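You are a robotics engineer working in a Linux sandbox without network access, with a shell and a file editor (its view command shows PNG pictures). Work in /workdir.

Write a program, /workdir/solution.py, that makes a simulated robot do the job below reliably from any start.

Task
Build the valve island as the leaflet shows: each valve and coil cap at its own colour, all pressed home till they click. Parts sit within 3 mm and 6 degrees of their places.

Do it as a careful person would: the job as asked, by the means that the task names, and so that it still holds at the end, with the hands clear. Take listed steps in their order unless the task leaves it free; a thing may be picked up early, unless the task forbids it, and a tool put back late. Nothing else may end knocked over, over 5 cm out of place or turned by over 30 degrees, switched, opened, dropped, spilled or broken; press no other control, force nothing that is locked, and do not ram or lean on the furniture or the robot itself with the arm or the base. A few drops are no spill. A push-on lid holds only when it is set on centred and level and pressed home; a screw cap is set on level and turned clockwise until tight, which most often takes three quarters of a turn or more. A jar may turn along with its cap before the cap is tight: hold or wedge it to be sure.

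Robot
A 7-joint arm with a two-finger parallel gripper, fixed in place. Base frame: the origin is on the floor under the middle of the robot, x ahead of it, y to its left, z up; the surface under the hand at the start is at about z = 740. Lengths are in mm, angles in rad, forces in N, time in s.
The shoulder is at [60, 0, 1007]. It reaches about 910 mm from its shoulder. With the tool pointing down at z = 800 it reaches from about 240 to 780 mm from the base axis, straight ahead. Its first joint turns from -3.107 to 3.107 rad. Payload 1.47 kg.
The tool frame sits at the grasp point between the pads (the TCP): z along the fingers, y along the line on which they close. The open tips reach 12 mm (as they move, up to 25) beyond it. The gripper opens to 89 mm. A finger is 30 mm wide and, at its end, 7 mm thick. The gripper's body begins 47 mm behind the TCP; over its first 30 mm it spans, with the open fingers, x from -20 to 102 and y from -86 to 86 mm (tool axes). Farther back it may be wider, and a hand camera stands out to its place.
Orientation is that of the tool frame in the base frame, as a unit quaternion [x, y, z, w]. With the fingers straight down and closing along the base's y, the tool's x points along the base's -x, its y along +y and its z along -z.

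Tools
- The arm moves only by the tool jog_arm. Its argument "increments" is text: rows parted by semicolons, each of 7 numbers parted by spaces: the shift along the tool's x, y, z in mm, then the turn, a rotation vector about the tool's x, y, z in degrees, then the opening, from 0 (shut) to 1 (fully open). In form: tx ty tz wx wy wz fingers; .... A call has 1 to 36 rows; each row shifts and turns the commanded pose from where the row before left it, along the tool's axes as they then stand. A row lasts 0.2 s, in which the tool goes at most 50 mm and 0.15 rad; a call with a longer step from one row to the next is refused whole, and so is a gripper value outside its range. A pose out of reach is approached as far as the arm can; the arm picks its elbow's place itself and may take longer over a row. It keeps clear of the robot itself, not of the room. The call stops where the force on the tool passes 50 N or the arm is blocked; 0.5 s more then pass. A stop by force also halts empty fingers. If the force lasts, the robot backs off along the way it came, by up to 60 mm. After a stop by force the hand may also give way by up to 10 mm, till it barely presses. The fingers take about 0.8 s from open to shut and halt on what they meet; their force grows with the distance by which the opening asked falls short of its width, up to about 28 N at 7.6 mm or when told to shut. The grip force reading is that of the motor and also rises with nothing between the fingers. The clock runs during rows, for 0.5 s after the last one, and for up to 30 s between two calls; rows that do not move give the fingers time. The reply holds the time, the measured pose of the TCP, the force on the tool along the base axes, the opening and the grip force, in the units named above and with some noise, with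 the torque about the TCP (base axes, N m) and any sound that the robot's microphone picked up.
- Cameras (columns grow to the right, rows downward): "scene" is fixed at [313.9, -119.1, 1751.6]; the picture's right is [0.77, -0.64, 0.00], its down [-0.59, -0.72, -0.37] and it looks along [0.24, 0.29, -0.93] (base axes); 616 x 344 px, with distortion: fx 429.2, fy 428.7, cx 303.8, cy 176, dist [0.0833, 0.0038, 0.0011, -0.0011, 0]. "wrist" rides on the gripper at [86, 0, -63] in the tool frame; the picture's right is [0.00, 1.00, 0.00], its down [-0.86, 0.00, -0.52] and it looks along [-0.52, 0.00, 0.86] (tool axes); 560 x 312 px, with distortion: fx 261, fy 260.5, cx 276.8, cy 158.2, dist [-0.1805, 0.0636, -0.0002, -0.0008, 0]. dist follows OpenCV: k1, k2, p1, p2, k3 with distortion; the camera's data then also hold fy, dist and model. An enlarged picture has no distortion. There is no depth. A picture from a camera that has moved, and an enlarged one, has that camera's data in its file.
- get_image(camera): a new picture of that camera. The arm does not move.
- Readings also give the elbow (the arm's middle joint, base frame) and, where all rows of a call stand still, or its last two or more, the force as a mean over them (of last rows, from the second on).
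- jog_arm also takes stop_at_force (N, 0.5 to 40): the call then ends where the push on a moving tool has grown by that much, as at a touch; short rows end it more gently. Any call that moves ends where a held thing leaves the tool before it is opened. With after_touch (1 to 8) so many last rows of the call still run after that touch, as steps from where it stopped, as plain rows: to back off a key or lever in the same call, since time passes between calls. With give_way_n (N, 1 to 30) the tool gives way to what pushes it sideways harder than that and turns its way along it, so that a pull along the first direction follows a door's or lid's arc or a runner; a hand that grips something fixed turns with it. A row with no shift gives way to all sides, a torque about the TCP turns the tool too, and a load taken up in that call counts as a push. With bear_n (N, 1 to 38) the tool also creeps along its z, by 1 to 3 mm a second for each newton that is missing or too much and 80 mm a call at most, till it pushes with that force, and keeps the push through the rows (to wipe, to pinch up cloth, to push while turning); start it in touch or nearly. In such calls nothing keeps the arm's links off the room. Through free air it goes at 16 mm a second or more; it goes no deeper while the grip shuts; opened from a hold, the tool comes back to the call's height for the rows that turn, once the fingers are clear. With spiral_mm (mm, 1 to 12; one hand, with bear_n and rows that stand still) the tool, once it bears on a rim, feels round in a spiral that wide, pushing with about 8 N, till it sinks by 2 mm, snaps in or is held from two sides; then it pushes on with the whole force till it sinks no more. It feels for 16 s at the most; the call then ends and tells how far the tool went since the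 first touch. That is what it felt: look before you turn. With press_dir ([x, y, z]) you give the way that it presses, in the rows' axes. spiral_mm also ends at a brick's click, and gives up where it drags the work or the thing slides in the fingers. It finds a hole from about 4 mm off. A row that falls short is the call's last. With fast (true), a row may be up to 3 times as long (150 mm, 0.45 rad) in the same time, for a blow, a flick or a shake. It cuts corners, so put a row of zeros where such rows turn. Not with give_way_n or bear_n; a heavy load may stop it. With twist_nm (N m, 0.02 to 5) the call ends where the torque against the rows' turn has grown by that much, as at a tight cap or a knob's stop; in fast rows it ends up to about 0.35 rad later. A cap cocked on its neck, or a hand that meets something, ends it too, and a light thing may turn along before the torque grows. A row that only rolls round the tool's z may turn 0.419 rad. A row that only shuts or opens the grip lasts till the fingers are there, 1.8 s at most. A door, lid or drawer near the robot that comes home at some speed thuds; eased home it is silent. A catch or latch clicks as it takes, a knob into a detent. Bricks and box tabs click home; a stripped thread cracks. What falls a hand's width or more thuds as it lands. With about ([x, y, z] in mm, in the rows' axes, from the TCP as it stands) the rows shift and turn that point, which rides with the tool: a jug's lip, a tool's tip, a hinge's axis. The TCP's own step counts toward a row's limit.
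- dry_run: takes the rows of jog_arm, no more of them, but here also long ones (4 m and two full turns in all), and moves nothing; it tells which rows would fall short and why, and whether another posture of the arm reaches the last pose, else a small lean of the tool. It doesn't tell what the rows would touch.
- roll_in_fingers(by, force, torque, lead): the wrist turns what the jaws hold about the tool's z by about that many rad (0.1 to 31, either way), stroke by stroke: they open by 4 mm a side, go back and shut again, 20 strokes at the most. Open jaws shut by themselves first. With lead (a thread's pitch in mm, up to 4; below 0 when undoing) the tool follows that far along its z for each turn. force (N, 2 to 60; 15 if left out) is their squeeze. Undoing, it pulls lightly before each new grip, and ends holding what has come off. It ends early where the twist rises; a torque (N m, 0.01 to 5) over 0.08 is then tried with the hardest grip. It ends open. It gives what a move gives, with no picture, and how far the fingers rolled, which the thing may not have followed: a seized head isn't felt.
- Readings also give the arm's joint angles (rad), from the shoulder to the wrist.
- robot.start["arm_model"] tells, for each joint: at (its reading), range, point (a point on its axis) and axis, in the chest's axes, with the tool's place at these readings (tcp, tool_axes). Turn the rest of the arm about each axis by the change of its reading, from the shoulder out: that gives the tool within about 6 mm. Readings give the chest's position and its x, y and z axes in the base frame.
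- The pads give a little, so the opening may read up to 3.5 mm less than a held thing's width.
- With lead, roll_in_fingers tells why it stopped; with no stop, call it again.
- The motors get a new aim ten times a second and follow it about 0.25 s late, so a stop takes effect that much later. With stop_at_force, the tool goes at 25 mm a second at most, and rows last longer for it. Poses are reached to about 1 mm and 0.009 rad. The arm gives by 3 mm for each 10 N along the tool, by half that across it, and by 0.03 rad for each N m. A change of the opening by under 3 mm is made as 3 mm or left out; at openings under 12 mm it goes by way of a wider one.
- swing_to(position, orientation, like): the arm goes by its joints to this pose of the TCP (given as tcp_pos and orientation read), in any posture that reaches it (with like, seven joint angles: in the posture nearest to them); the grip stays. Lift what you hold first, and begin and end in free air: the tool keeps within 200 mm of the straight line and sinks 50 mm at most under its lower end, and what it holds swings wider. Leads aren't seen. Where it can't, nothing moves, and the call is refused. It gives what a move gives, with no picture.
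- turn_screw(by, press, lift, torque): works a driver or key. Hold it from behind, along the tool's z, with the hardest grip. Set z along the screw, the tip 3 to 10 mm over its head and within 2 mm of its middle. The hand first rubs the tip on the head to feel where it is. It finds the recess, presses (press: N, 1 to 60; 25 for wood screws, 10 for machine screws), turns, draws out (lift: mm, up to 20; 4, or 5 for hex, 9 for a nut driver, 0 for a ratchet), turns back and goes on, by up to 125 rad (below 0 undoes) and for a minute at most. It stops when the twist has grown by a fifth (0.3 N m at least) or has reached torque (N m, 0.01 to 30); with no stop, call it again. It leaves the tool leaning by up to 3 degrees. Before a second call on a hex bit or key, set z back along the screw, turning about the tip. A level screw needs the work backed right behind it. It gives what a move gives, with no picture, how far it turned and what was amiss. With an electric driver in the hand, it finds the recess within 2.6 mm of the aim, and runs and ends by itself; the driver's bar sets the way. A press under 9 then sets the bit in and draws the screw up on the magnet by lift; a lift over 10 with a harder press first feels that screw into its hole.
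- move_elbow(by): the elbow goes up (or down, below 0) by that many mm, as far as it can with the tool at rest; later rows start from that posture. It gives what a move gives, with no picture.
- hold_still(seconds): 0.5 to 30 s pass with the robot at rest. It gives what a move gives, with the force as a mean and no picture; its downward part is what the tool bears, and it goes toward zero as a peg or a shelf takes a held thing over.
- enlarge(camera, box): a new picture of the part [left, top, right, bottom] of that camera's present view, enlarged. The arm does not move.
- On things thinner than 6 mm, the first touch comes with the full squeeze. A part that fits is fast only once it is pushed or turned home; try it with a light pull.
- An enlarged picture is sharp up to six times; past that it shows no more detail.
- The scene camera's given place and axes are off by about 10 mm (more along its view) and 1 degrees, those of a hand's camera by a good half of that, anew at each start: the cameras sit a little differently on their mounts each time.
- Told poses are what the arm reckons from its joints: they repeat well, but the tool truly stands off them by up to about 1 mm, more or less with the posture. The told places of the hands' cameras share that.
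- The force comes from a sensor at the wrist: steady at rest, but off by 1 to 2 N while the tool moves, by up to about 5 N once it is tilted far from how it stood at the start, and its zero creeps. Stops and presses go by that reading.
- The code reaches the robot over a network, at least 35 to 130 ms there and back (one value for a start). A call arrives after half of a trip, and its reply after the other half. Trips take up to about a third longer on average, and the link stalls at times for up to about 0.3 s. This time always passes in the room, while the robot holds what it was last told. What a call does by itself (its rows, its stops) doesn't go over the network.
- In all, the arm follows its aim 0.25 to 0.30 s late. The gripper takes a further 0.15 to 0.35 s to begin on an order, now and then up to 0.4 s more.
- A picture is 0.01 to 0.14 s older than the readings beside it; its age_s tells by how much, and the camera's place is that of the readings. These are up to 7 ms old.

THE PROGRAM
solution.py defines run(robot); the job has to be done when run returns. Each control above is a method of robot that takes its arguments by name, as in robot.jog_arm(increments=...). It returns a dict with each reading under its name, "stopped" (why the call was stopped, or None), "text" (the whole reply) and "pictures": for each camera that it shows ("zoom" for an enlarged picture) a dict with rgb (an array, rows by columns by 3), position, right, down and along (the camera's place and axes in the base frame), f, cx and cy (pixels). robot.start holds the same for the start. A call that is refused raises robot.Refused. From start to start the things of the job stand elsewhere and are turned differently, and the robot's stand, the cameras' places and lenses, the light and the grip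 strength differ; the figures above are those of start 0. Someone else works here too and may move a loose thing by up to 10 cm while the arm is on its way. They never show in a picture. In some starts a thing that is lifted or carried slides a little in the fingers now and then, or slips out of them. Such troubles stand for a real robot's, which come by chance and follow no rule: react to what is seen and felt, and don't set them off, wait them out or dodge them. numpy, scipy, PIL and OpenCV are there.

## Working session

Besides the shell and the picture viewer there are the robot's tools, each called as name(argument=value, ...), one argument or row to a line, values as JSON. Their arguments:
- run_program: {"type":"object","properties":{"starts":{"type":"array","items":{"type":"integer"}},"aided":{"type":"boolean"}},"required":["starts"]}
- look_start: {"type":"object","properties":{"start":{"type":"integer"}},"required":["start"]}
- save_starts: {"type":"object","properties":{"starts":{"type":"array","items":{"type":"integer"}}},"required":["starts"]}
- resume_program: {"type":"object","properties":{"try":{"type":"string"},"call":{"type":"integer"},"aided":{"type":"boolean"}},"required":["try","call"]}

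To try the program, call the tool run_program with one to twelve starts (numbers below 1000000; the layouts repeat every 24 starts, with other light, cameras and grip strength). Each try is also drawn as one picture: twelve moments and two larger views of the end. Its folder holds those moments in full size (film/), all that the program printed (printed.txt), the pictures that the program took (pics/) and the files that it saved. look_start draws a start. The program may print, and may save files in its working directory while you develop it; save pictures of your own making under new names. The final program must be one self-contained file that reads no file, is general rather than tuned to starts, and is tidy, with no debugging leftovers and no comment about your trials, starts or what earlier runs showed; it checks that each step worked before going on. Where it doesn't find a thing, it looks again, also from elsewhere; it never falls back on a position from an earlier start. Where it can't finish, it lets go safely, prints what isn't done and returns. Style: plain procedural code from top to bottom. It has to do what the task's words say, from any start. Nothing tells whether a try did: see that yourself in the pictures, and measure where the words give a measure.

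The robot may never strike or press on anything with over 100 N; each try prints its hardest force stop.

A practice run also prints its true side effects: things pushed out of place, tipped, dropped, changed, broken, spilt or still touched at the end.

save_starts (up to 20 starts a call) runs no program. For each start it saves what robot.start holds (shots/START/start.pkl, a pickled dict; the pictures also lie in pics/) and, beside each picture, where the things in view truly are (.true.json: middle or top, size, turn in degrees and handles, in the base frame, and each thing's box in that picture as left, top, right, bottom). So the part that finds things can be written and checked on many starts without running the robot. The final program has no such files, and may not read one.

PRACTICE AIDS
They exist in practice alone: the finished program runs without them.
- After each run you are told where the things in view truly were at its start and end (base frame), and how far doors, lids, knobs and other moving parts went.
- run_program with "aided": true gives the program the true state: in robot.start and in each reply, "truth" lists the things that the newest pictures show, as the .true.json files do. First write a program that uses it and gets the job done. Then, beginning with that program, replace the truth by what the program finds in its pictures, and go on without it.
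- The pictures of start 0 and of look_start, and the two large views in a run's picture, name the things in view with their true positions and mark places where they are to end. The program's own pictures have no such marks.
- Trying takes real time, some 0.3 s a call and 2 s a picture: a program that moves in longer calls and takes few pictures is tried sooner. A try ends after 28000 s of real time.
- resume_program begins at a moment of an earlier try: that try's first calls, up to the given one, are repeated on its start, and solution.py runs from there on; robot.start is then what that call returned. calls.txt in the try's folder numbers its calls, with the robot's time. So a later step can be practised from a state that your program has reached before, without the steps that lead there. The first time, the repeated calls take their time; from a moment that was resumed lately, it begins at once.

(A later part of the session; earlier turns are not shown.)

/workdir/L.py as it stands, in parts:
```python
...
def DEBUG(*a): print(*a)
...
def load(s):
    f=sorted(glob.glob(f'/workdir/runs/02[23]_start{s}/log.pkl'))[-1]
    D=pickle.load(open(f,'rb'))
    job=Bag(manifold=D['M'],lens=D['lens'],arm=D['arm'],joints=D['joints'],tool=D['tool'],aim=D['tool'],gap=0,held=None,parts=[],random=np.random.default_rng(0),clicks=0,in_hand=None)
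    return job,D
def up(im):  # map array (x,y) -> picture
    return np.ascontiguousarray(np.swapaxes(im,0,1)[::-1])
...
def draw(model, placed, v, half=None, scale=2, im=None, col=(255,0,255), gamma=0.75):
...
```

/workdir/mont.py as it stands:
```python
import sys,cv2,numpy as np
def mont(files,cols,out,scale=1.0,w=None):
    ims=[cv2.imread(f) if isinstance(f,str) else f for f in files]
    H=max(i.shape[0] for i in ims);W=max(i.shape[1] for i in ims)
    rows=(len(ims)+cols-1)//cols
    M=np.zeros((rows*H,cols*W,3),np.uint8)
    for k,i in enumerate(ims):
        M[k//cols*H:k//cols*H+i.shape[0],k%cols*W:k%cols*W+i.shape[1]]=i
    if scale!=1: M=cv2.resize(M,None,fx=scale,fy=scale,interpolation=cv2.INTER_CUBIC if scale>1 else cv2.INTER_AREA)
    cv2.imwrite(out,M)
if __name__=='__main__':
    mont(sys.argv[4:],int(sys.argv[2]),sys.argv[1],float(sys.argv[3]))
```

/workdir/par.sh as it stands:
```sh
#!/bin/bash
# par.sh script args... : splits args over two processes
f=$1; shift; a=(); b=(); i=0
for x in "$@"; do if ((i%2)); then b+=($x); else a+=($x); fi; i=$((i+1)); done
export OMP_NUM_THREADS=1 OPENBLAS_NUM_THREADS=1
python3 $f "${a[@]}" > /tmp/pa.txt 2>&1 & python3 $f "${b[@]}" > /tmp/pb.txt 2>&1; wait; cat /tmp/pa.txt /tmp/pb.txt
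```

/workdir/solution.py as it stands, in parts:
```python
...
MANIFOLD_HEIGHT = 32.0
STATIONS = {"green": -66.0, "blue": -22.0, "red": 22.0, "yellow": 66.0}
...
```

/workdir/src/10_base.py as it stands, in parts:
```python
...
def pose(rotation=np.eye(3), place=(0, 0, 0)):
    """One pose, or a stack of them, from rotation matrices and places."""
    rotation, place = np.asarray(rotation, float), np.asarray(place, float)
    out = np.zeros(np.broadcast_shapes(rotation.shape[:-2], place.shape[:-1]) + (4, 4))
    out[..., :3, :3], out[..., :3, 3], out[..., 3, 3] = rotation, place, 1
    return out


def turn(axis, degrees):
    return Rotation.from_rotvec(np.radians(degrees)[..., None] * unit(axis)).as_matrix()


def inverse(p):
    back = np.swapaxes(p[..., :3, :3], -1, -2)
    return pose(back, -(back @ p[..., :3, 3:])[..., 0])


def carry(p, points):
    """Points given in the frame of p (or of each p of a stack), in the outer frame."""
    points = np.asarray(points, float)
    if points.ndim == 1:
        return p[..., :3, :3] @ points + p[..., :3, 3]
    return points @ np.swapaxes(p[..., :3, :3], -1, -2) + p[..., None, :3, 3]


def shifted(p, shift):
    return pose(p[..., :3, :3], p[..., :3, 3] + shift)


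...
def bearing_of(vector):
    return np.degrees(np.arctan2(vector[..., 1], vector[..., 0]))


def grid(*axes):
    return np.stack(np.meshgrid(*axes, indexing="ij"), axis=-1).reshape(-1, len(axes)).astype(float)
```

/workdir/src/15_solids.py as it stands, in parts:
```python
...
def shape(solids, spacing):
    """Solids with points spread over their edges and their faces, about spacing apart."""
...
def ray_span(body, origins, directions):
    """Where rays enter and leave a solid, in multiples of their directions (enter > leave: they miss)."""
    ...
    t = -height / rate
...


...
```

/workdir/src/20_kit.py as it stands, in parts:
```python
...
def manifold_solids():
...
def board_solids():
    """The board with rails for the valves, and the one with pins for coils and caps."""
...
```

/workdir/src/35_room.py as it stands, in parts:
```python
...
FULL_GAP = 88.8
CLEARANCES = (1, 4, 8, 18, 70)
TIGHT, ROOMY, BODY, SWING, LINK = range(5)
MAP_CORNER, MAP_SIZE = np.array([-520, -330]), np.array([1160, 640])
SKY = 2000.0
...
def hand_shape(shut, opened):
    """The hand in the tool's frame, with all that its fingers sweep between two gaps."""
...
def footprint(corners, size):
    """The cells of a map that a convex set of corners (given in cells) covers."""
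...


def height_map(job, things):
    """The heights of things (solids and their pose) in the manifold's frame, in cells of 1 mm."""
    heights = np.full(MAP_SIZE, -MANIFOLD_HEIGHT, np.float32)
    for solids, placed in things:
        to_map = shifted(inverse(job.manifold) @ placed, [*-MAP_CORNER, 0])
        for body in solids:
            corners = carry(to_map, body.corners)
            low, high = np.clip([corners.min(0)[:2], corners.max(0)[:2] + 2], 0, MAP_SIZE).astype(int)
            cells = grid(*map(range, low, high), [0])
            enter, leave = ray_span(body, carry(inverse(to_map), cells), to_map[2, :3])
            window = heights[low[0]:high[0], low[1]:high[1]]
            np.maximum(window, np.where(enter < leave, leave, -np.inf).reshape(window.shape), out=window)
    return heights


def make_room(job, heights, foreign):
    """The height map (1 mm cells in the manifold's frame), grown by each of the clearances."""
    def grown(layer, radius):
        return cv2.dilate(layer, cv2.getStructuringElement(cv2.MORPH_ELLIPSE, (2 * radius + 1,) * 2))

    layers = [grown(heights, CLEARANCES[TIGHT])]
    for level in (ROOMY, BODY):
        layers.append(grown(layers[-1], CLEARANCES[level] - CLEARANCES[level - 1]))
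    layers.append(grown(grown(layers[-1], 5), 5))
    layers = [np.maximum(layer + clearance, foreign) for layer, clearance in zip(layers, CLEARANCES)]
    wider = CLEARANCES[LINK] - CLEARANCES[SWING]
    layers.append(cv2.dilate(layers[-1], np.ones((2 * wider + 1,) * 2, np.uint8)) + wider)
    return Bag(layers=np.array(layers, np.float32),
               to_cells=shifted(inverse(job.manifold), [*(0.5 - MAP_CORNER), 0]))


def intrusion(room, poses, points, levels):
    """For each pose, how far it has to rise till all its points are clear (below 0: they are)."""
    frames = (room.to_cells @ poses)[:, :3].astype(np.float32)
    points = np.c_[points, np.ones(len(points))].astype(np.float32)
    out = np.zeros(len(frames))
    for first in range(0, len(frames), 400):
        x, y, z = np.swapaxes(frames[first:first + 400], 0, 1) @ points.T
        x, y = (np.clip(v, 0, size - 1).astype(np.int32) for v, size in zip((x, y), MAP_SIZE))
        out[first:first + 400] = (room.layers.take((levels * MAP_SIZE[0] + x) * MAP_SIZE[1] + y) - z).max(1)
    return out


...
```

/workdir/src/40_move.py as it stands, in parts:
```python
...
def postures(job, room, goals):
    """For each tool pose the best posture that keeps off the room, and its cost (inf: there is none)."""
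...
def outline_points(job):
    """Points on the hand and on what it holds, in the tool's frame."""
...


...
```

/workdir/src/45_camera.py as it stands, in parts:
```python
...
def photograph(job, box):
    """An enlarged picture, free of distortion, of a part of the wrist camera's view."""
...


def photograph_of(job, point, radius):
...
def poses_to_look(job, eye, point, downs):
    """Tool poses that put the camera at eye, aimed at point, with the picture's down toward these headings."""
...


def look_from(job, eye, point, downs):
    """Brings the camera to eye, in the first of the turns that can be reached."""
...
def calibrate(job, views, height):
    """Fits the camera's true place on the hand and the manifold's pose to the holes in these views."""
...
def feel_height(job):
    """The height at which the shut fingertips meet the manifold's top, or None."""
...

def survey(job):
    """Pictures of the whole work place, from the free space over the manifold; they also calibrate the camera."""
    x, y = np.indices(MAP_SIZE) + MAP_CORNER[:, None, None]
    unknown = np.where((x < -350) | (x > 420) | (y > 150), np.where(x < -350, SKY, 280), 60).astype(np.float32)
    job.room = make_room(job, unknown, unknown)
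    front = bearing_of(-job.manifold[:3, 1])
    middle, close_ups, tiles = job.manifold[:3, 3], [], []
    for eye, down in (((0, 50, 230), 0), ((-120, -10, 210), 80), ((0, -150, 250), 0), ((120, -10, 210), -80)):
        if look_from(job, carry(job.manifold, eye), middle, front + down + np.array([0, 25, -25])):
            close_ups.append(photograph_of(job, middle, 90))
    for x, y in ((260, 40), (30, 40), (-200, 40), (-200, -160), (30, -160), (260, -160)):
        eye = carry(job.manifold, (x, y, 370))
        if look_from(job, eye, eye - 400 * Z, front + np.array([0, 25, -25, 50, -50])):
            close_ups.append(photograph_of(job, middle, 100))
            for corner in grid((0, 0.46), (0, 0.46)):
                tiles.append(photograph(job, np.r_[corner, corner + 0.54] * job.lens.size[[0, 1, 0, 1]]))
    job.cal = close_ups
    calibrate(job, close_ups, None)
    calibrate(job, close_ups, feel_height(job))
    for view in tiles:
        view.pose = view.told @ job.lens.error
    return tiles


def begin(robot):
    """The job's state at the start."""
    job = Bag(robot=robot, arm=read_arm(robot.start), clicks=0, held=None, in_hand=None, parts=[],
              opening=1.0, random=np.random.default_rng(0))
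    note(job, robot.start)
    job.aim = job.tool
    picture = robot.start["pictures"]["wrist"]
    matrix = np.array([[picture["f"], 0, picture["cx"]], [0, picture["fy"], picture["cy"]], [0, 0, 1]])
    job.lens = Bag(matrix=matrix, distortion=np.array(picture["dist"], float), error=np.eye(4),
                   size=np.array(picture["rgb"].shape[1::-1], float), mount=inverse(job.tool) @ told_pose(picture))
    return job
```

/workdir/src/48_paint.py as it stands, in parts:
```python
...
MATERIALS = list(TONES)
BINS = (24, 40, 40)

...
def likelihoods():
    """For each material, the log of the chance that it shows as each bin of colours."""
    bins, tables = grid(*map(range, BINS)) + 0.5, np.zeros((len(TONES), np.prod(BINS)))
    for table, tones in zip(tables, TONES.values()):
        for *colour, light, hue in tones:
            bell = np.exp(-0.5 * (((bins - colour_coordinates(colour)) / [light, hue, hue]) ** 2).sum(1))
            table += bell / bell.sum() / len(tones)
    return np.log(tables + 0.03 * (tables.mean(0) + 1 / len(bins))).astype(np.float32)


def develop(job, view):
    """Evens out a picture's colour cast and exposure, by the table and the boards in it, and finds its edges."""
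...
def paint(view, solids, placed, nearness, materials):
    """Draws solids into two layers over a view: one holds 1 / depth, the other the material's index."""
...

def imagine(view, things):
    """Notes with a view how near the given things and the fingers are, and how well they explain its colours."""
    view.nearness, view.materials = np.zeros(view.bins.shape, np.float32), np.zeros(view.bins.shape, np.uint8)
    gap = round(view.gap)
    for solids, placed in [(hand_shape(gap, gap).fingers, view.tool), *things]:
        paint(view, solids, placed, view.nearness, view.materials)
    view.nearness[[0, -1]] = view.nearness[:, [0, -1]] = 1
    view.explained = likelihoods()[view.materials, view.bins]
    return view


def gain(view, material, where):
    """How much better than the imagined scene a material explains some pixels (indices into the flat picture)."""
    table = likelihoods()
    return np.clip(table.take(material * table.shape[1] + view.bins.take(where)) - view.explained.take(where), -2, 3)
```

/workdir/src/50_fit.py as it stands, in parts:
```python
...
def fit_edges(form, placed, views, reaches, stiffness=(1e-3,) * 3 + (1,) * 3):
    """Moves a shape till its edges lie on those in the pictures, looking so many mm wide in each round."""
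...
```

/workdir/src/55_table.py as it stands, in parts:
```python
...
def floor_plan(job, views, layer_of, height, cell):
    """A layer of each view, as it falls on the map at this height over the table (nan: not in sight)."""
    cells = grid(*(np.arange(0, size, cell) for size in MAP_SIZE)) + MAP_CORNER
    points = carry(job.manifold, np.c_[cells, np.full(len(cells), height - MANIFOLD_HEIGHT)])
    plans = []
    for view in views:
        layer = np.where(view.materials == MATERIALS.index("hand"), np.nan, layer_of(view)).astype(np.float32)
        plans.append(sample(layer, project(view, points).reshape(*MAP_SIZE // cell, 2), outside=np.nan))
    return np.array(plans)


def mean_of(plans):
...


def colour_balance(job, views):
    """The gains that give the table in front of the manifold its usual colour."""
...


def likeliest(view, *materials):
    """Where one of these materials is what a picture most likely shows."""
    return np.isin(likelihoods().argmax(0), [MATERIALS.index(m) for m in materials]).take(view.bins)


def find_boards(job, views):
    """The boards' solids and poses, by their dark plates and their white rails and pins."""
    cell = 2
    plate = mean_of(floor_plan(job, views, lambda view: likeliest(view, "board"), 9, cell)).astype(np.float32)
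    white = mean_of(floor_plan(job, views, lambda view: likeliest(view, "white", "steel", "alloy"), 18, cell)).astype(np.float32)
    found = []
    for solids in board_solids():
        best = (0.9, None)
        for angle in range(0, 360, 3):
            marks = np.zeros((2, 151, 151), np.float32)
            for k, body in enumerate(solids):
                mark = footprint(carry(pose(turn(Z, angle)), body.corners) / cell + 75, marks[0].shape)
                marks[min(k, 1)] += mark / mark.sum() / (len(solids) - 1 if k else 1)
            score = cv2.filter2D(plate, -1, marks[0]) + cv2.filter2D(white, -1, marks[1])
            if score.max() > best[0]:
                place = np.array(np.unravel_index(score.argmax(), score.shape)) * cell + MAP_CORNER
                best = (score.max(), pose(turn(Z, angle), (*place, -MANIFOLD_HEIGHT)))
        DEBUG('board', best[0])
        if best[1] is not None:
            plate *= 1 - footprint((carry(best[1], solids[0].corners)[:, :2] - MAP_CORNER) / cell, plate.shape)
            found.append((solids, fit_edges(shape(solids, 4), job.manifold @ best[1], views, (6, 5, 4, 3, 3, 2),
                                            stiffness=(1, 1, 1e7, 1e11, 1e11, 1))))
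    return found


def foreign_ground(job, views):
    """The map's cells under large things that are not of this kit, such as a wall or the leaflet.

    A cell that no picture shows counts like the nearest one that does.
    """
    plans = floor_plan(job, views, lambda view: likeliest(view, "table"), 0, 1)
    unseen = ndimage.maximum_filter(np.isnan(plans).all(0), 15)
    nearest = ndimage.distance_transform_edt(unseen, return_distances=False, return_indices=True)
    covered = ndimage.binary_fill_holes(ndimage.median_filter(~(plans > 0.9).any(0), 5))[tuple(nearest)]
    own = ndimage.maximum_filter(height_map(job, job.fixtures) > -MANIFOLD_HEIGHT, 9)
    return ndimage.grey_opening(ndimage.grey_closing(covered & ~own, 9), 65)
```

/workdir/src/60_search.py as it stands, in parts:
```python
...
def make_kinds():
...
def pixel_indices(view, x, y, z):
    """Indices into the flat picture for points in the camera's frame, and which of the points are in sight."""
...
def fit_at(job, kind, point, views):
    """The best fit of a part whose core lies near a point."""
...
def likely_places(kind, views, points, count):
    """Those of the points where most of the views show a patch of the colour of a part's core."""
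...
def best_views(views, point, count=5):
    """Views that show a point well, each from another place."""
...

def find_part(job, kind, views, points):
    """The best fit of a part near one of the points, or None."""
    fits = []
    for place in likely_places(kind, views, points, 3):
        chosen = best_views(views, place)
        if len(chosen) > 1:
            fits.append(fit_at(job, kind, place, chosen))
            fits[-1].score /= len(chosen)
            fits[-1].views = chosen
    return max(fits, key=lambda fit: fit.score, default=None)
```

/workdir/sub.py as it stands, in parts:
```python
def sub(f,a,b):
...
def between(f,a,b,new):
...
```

View /workdir/v/a.png

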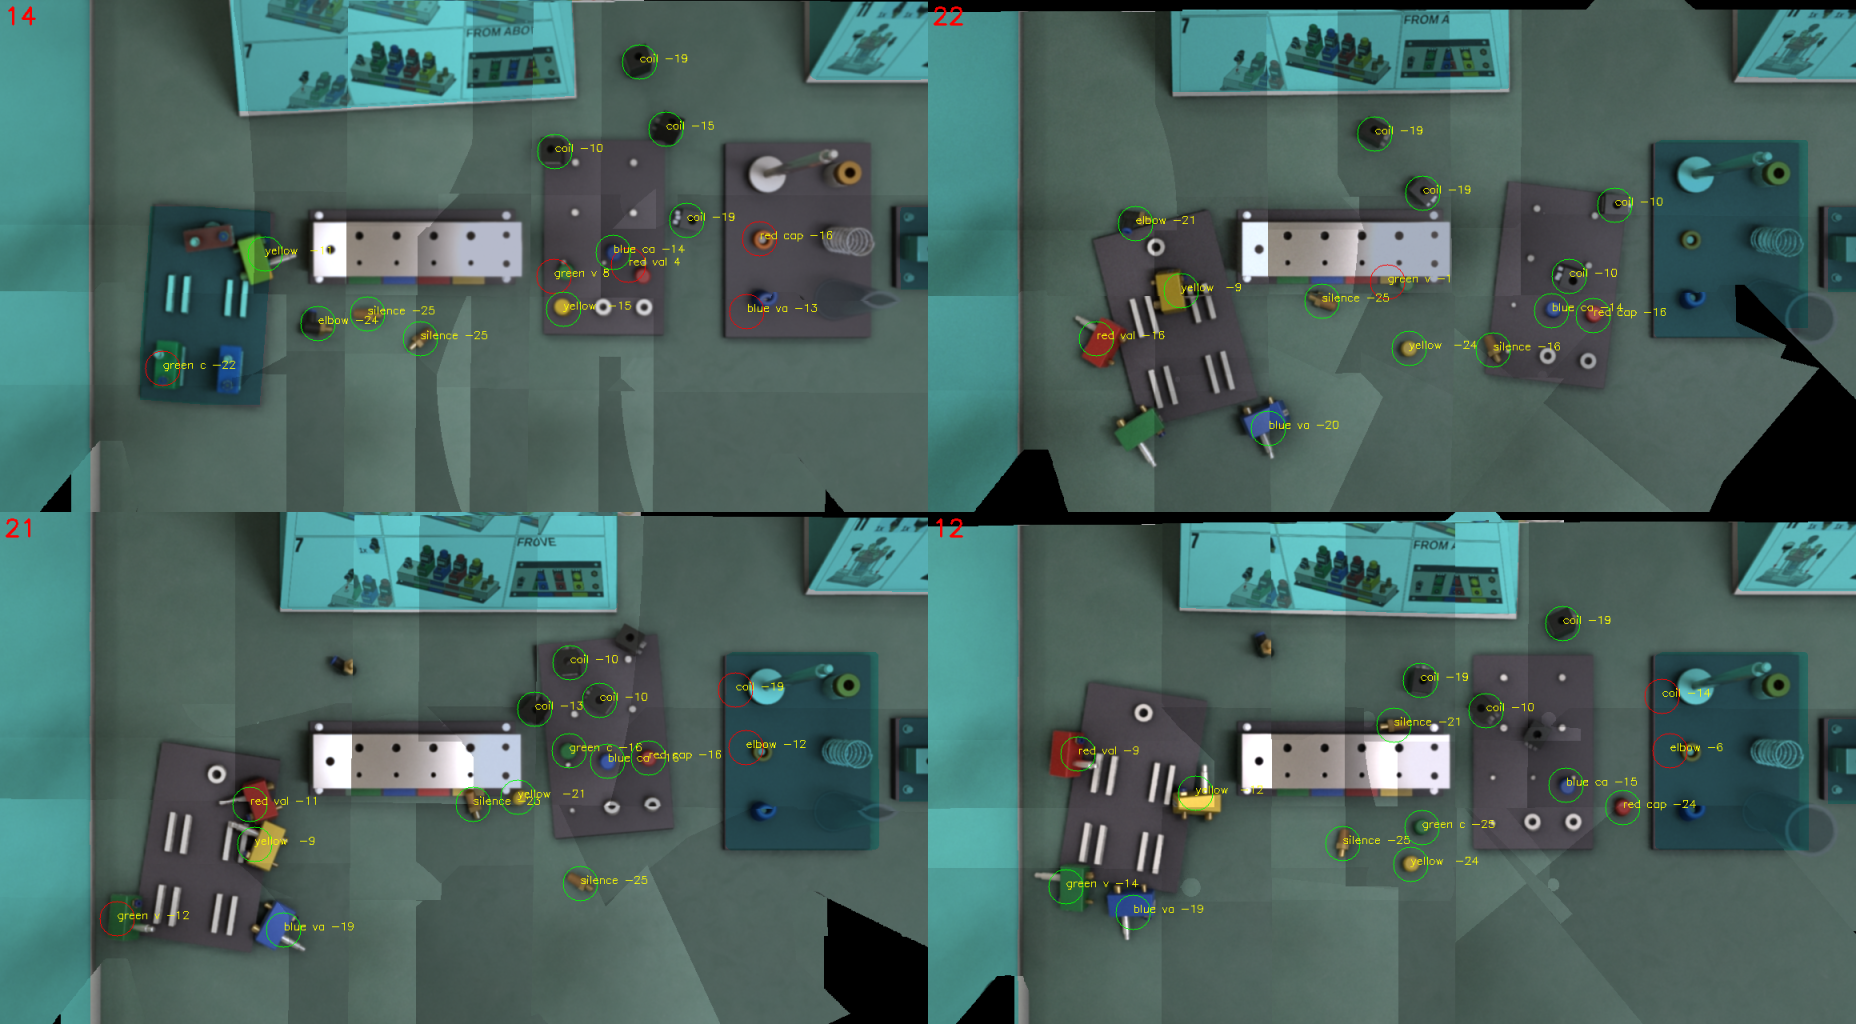

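```bash
cd /workdir && cat > t3.py <<'E'
from L import *
import copy
def cover(s,stations,gap,downs):
    job,D=load(s); job.balance=np.ones(3); job.gap=gap
    x, y = np.indices(MAP_SIZE) + MAP_CORNER[:, None, None]
    unknown = np.where((x < -350) | (x > 420) | (y > 150), np.where(x < -350, SKY, 280), 60).astype(np.float32)
    job.room = make_room(job, unknown, unknown); front = bearing_of(-job.manifold[:3, 1])
    T=[]
    for v in D['tiles'][:4]:
        v.gap=gap; imagine(develop(job,v),[]); T.append((v,inverse(v.tool)@v.pose))
    cells=grid(range(-410,411,4),range(-330,260,4),[-20]); P=carry(job.manifold,cells); n=np.zeros(len(P)); used=''
    for x,y,ay in stations:
        eye=carry(job.manifold,(x,y,370)); pt=carry(job.manifold,(x,y+ay,-32))
        goals=poses_to_look(job,eye,pt,front+np.array(downs,float)); j,c=postures(job,job.room,goals)
        ok=np.flatnonzero((intrusion(job.room,goals,outline_points(job),SWING)<0)&np.isfinite(c))
        used+=str(ok[0]) if len(ok) else '-'
        if not len(ok): continue
        seen=np.zeros(len(P),bool)
        for v,rel in T: v.pose=goals[ok[0]]@rel; seen|=pixel_indices(v,*carry(inverse(v.pose),P).T)[1]
        n+=seen
    im=cv2.applyColorMap(up((n.reshape(206,-1)*40).clip(0,255).astype(np.uint8)),cv2.COLORMAP_TURBO); im=cv2.resize(im,None,fx=1.5,fy=1.5,interpolation=0)
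    cv2.putText(im,f'{s} {gap} {used} {(n<2).mean():.2f}',(2,14),0,.5,(255,255,255)); return im
A=[(260, 40,0), (30, 40,0), (-200, 40,0), (-200, -160,0), (30, -160,0), (260, -160,0)]
B=[(x,40,0) for x in (260,110,-60,-220)]+[(x,-140,-130) for x in (-220,-60,110,260)]
ims=[cover(s,st,g,[0,25,-25,50,-50]) for st,g in ((A,88),(A,0),(B,88),(B,0)) for s in (22,12,21,13,3,9)]
mont(ims,6,'v/a.png')
E
python3 t3.py
```

```text
(no output)
```

View /workdir/v/a.png

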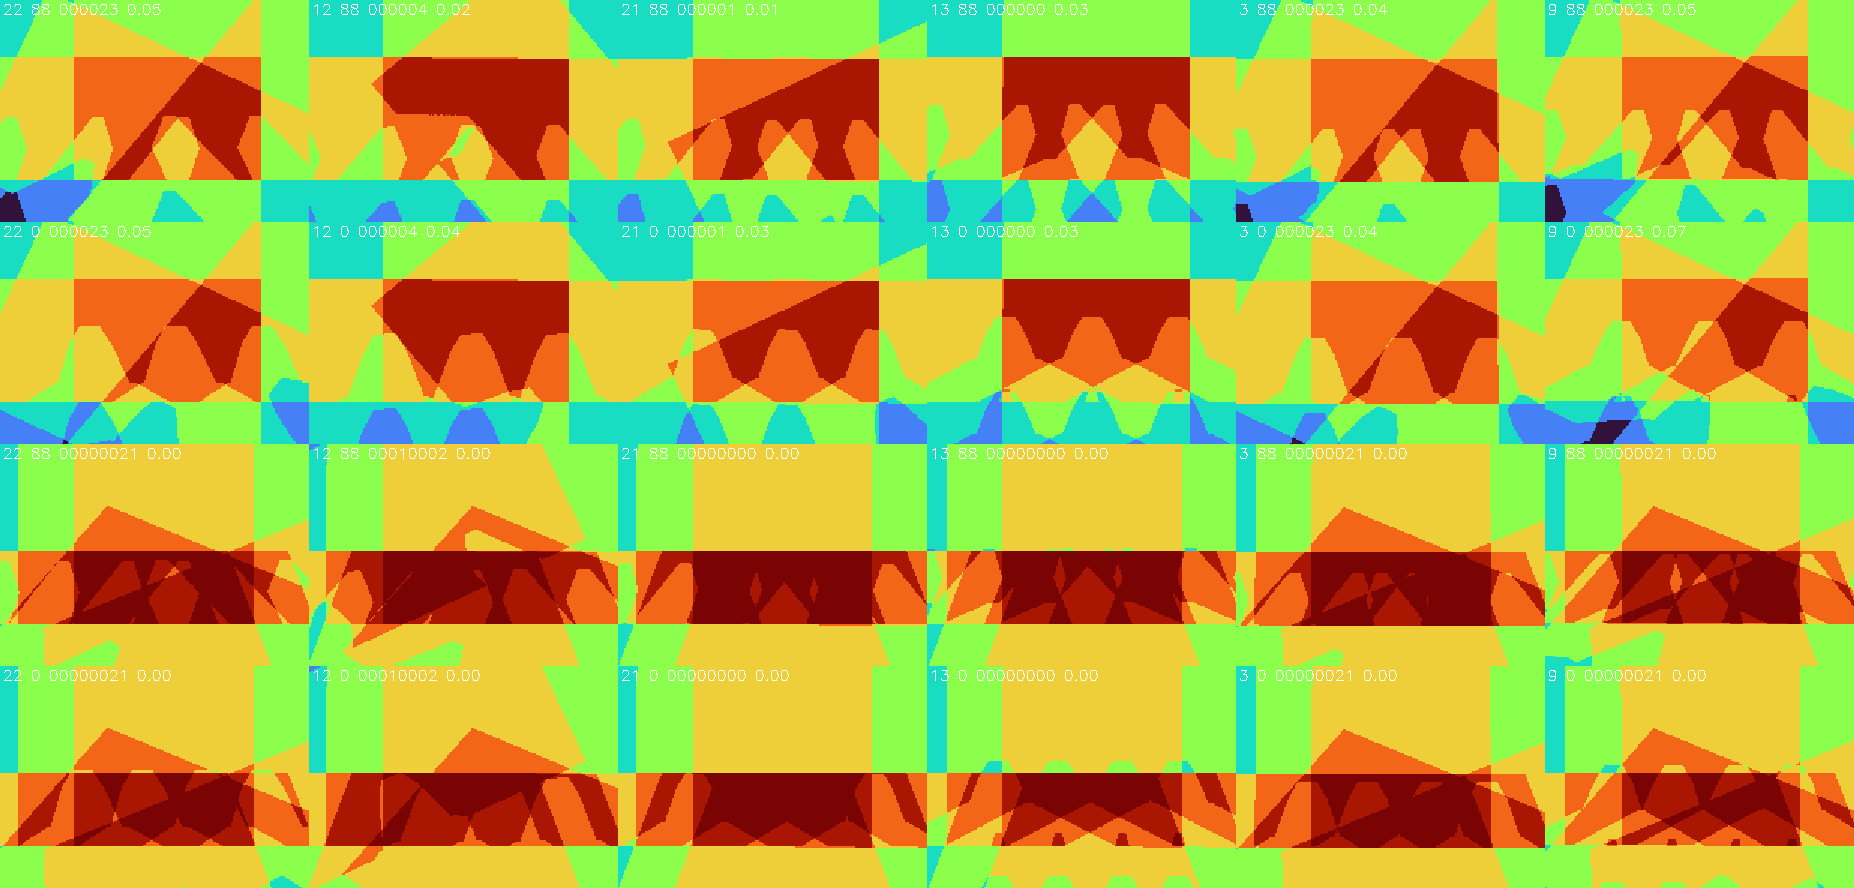

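```bash
cd /workdir && python3 - <<'E'
from sub import *
# ---- room
between('35_room.py','def height_map','def intrusion','''def height_map(job, things):
    """The heights of things (solids and their pose) in the manifold's frame, in cells of 1 mm."""
    heights = np.full(MAP_SIZE, -MANIFOLD_HEIGHT, np.float32)
    for solids, placed in things:
        to_map = shifted(inverse(job.manifold) @ placed, [*-MAP_CORNER, 0])
        for body in solids:
            corners = carry(to_map, body.corners)
            low, high = np.clip([corners.min(0)[:2], corners.max(0)[:2] + 2], 0, MAP_SIZE).astype(int)
            cells = grid(*map(range, low, high), [0])
            enter, leave = ray_span(body, carry(inverse(to_map), cells), to_map[2, :3])
            window = heights[low[0]:high[0], low[1]:high[1]]
            np.maximum(window, np.where(enter < leave, leave, -np.inf).reshape(window.shape), out=window)
    return heights


def as_room(job, layers):
    return Bag(layers=np.array(layers, np.float32), to_cells=shifted(inverse(job.manifold), [*(0.5 - MAP_CORNER), 0]))


def make_room(job, heights):
    """A height map, grown by each of the clearances."""
    layers, grown = [], 0
    for clearance in CLEARANCES:
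        while grown < clearance:
            step = clearance - grown if clearance - grown > 20 else min(5, clearance - grown)
            form = cv2.MORPH_RECT if step > 20 else cv2.MORPH_ELLIPSE
            heights, grown = cv2.dilate(heights, cv2.getStructuringElement(form, (2 * step + 1,) * 2)), grown + step
        layers.append(heights + clearance)
    return as_room(job, layers)


def placed_parts(job, without=None):
    return [(part.kind.solids, part.pose) for part in job.parts if part.pose is not None and part is not without]


def room_of(job, things):
    """The room with its fixtures, all that is foreign, and these things."""
    return make_room(job, np.maximum(job.standing, height_map(job, things)))


''')
sub('35_room.py','CLEARANCES = (1, 4, 8, 18, 70)\nTIGHT, ROOMY, BODY, SWING, LINK = range(5)','CLEARANCES = (0, 1, 4, 8, 18, 70)\nBARE, TIGHT, ROOMY, BODY, SWING, LINK = range(6)')
# ---- camera / survey
between('45_camera.py','def survey(job)','def begin','''def stations_over(job, shift):
    """Takes the camera high over the work place, to one station after the other."""
    front = bearing_of(-job.manifold[:3, 1])
    back_row, front_row = [(x, 40, 0) for x in (260, 110, -60, -220)], [(x, -140, -100) for x in (-220, -60, 110, 260)]
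    for x, y, ahead in back_row + front_row:
        eye = carry(job.manifold, np.array([x, y, 370]) + shift)
        if look_from(job, eye, eye + job.manifold[:3, :3] @ [0, ahead, -400], front + np.array([0, 25, -25, 50, -50])):
            yield


def quarters(job):
    corners = grid((0, 0.46), (0, 0.46))
    return [photograph(job, np.r_[corner, corner + 0.54] * job.lens.size[[0, 1, 0, 1]]) for corner in corners]


def first_look(job):
    """Pictures of the whole work place, from the free space over the manifold; they also calibrate the camera."""
    x, y = np.indices(MAP_SIZE) + MAP_CORNER[:, None, None]
    unknown = np.select([x < -355, (x > 420) | (y > 165)], [SKY, 260], 45)
    job.room = make_room(job, unknown.astype(np.float32))
    front = bearing_of(-job.manifold[:3, 1])
    middle, close_ups, tiles = job.manifold[:3, 3], [], []
    for eye, down in (((0, 50, 230), 0), ((-120, -10, 210), 80), ((0, -150, 250), 0), ((120, -10, 210), -80)):
        if look_from(job, carry(job.manifold, eye), middle, front + down + np.array([0, 25, -25])):
            close_ups.append(photograph_of(job, middle, 90))
    for _ in stations_over(job, 0):
        close_ups.append(photograph_of(job, middle, 100))
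        tiles += quarters(job)
    job.cal = close_ups
    calibrate(job, close_ups, None)
    calibrate(job, close_ups, feel_height(job))
    for view in tiles:
        view.pose = view.told @ job.lens.error
    return tiles


''')
# ---- paint
between('48_paint.py','def imagine','def gain','''def imagine(job, view, things):
    """Notes with a view how near the known things and the fingers are, and how well they explain its colours."""
    lens = np.array([[view.f, 0, view.centre[0]], [0, view.f, view.centre[1]], [0, 0, 1]])
    table = inverse(view.pose) @ job.manifold @ pose(place=(*MAP_CORNER, -MANIFOLD_HEIGHT))
    own = cv2.warpPerspective(np.uint8(~job.foreign), lens @ table[:3, [1, 0, 3]], view.bins.shape[::-1])
    view.materials = np.where(own, MATERIALS.index("table"), FOREIGN).astype(np.uint8)
    view.nearness = np.zeros(view.bins.shape, np.float32)
    view.nearness[[0, -1]] = view.nearness[:, [0, -1]] = 1
    gap = round(view.gap)
    add_to(view, [(hand_shape(gap, gap).fingers, view.tool), *job.fixtures, *things])


def add_to(view, things):
    for solids, placed in things:
        paint(view, solids, placed, view.nearness, view.materials)
    view.explained = likelihoods()[view.materials, view.bins]


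''')
sub('48_paint.py','BINS = (24','FOREIGN = len(MATERIALS)\nBINS = (24')
sub('48_paint.py','''    return np.log(tables + 0.03''','''    tables = np.r_[tables, 0.3 * tables.max(0, keepdims=True)]
    return np.log(tables + 0.03''')
sub('48_paint.py','''"""For each material, the log of the chance that it shows as each bin of colours."""''','''"""The log of the chance of each bin of colours, for each material and then for foreign things of any colour."""''')
# ---- table
between('55_table.py','def find_boards','def foreign_ground','''def find_boards(job, views):
    """The boards' solids and poses: dark plates with table around them and white rails or pins on them."""
    cell, found = 3, []
    table, plate, white = (
        mean_of(floor_plan(job, views, lambda view: likeliest(view, *materials), height, cell)).astype(np.float32)
        for materials, height in ((["table"], 0), (["board"], 9), (["white", "steel", "alloy"], 18)))

    def matched(layer, bodies, angle):
        marks = [footprint(carry(pose(turn(Z, angle)), body) / cell + 55, (111, 111)) for body in bodies]
        return cv2.filter2D(layer, -1, np.mean([mark / mark.sum() for mark in marks], axis=0).astype(np.float32))

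    angles = np.arange(0, 360, 3)
    outline = grid((-76, 76), (-122, 122), [0])
    beside = [grid((side * 79, side * 100), (-122, 122), [0]) for side in (-1, 1)]
    plates = np.tile([matched(0.5 * (plate - table), [outline], a) + matched(table, beside, a) for a in angles[:60]], (2, 1, 1))
    boards = board_solids()
    scores = plates + [[matched(white, [body.corners for body in solids[1:]], a) for a in angles] for solids in boards]
    while scores.max() > 1.1:
        DEBUG('board', scores.max())
        board, k, *place = np.unravel_index(scores.argmax(), scores.shape)
        rough = job.manifold @ pose(turn(Z, angles[k]), (*np.array(place) * cell + MAP_CORNER, -MANIFOLD_HEIGHT))
        level = (1, 1, 1e7, 1e11, 1e11, 1)
        found.append((boards[board], fit_edges(shape(boards[board], 4), rough, views, (6, 5, 4, 3, 3, 2), level)))
        scores[board] = scores[..., np.linalg.norm(np.indices(table.shape).T - place, axis=2).T * cell < 140] = 0
    return found


''')
sub('55_table.py','likelihoods().argmax(0)','likelihoods()[:FOREIGN].argmax(0)')
sub('55_table.py','reshape(*MAP_SIZE // cell, 2)','reshape(*-(-MAP_SIZE // cell), 2)')
between('55_table.py','    return ndimage.grey_opening',None,'''    return ndimage.grey_opening(ndimage.grey_closing(covered & ~own, 9), 65)


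def map_table(job, views):
    """Finds the boards and what is foreign, and notes their heights."""
    job.fixtures, job.foreign = [(manifold_solids(), job.manifold)], np.zeros(MAP_SIZE, bool)
    for view in views:
        imagine(job, view, [])
    job.fixtures += find_boards(job, views)
    job.foreign = foreign_ground(job, views)
    heights = height_map(job, job.fixtures)
    job.ground = as_room(job, [ndimage.grey_opening(heights, 25)])
    job.standing = np.where(ndimage.maximum_filter(job.foreign, 5), np.float32(SKY), heights)
''')
# ---- search
between('60_search.py','def find_part',None,'''def convincing(fit):
    return fit.area > 150 and fit.colours > 0.55 and fit.edges > 0.3


def search_points(job):
    """Points over all the free table, where the middle of a loose part may be."""
    cells = grid(*(range(0, size, 4) for size in MAP_SIZE)).astype(int)
    cells = cells[(job.standing[tuple(cells.T)] < SKY) & (np.abs(cells[:, 0] + MAP_CORNER[0]) < 470)]
    ground = job.ground.layers[0][tuple(cells.T)]
    return np.concatenate([carry(job.manifold, np.c_[cells + MAP_CORNER, ground + rise]) for rise in (8, 16, 26)])


def find_missing(job, views, points):
    """Looks in the views for each part whose place is not known."""
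    for view in views:
        imagine(job, view, placed_parts(job))
    for part in job.parts:
        if part.pose is None and part is not job.held:
            fits = []
            for place in likely_places(part.kind, views, points, 3):
                chosen = best_views(views, place)
                if chosen:
                    fit = fit_at(job, part.kind, place, chosen)
                    fits += [(fit.score / (len(chosen) + 0.5), fit)] * convincing(fit)
                    fit.views = chosen
            if fits:
                part.fit = max(fits, key=lambda entry: entry[0])[1]
                part.pose = part.fit.pose
                for view in views:
                    add_to(view, [(part.kind.solids, part.pose)])
''')
sub('60_search.py','return fit.area > 150 and fit.colours > 0.55 and fit.edges > 0.3','return bool(fit.area > 150 and fit.colours > 0.55 and fit.edges > 0.3)')
E
cat >> L.py <<'E'
ORDER=[f'{c} valve' for c in STATIONS]+['coil']*4+['elbow']+['silencer']*2+[f'{c} cap' for c in STATIONS]
def tname(n): return {'coil':'solenoid coil','elbow':'inlet elbow','silencer':'bronze silencer'}.get(n,n.replace(' cap',' coil cap'))
def versus(kind,P,truth):
    n=kind.name; c=carry(P,kind.middle if n=='coil' else kind.form.middle)
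    T=[t for t in truth if t['name']==tname(n)]
    if not T: return Bag(e=-1,dt=0,dy=0,tilt=0,t={'tilt':-1})
    t=min(T,key=lambda t:np.linalg.norm(c-t['centre'])); tilt=np.degrees(np.arccos(P[2,2].clip(-1,1)))
    dy=(bearing_of(P[:3,0])-t['yaw']+180)%360-180
    if n.endswith('cap') or n=='silencer' or abs(P[2,0])>.9: dy=0
    return Bag(e=np.linalg.norm(c-t['centre']),dt=tilt-t['tilt'],dy=dy,tilt=tilt,t=t)
E
cat > survey_test.py <<'E'
from L import *
import L; L.DEBUG=lambda *a:B.append(round(float(a[1]),2))
K=make_kinds()
for s in map(int,sys.argv[1:]):
    job,D=load(s); t0=time.time(); B=[]
    V=D['tiles']; job.balance=colour_balance(job,V)
    for v in V: develop(job,v)
    map_table(job,V)
    job.parts=[Bag(kind=K[n],pose=None) for n in ORDER]
    find_missing(job,V,search_points(job))
    out=[]; ims=[]; line=f'{s}: {B}'
    for p in job.parts:
        k=p.kind; n=k.name
        if p.pose is None: line+=f' {n} MISSING;'; continue
        f=p.fit; r=versus(k,p.pose,D['truth']); c=carry(p.pose,k.middle)
        if r.e>4 or abs(r.dt)>(25 if 'cap' in n else 12) or abs(r.dy)>12: line+=f' [{n} e{r.e:.0f} tilt {r.tilt:.0f}/{r.t["tilt"]} dy{r.dy:.0f} c{f.colours:.2f} e{f.edges:.2f}]'
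        out.append(Bag(name=n,pose=f.pose,colours=f.colours,edges=f.edges,score=f.score,truth=r.t,e=r.e,dt=r.dt,dy=r.dy))
        ims+=[draw(k.form,f.pose,v,80,scale=160/(2.2*k.form.radius*v.f/np.linalg.norm(v.pose[:3,3]-c))) for v in (f.views*2)[:2]]
    print(line,f'{time.time()-t0:.0f}s',flush=True)
    mont(ims,10,f'v/s{s}.png')
    pickle.dump(dict(parts=out,fixtures=job.fixtures,foreign=job.foreign,balance=job.balance,ground=job.ground,standing=job.standing),open(f'fits/{s}.pkl','wb'))
E
time ./par.sh survey_test.py $(seq 0 23) | sort -n
```

```text
0: [1.78, 1.68] 13s
1: [1.7, 1.69] 14s
2: [2.01, 1.78] 13s
3: [1.73, 1.71] [elbow e3 tilt 101/94 dy-118 c0.84 e0.35] 13s
4: [1.91, 1.78] [coil e0 tilt 178/0 dy-180 c0.79 e0.55] [yellow cap e2 tilt 19/85 dy0 c0.93 e0.51] 12s
5: [1.78, 1.71] 12s
6: [1.8, 1.67] [coil e3 tilt 176/0 dy-176 c0.88 e0.56] [green cap e3 tilt 78/138 dy0 c0.87 e0.31] 13s
7: [1.96, 1.86] 13s
8: [1.99, 1.71] [elbow e7 tilt 165/180 dy2 c0.82 e0.41] 13s
9: [1.83, 1.76] 13s
10: [2.03, 1.66] 14s
11: [1.95, 1.74] 14s
12: [1.97, 1.94] 14s
13: [1.78, 1.7] [coil e5 tilt 100/21 dy0 c0.93 e0.31] 13s
14: [1.8, 1.63] [coil e1 tilt 80/27 dy0 c0.86 e0.40] 14s
15: [1.95, 1.76] 13s
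16: [1.84, 1.69] 14s
17: [1.84, 1.79] 14s
18: [1.86, 1.8] 14s
19: [1.81, 1.69] [coil e0 tilt 179/0 dy-179 c0.83 e0.54] 14s
20: [2.11, 1.84] 14s
21: [1.85, 1.69] 14s
22: [1.94, 1.73] 12s
23: [1.88, 1.79] [coil e7 tilt 10/0 dy-179 c0.79 e0.32] [green cap e4 tilt 103/180 dy0 c0.75 e0.43] 13s
real	2m41.493s
user	5m16.003s
sys	0m3.982s
```

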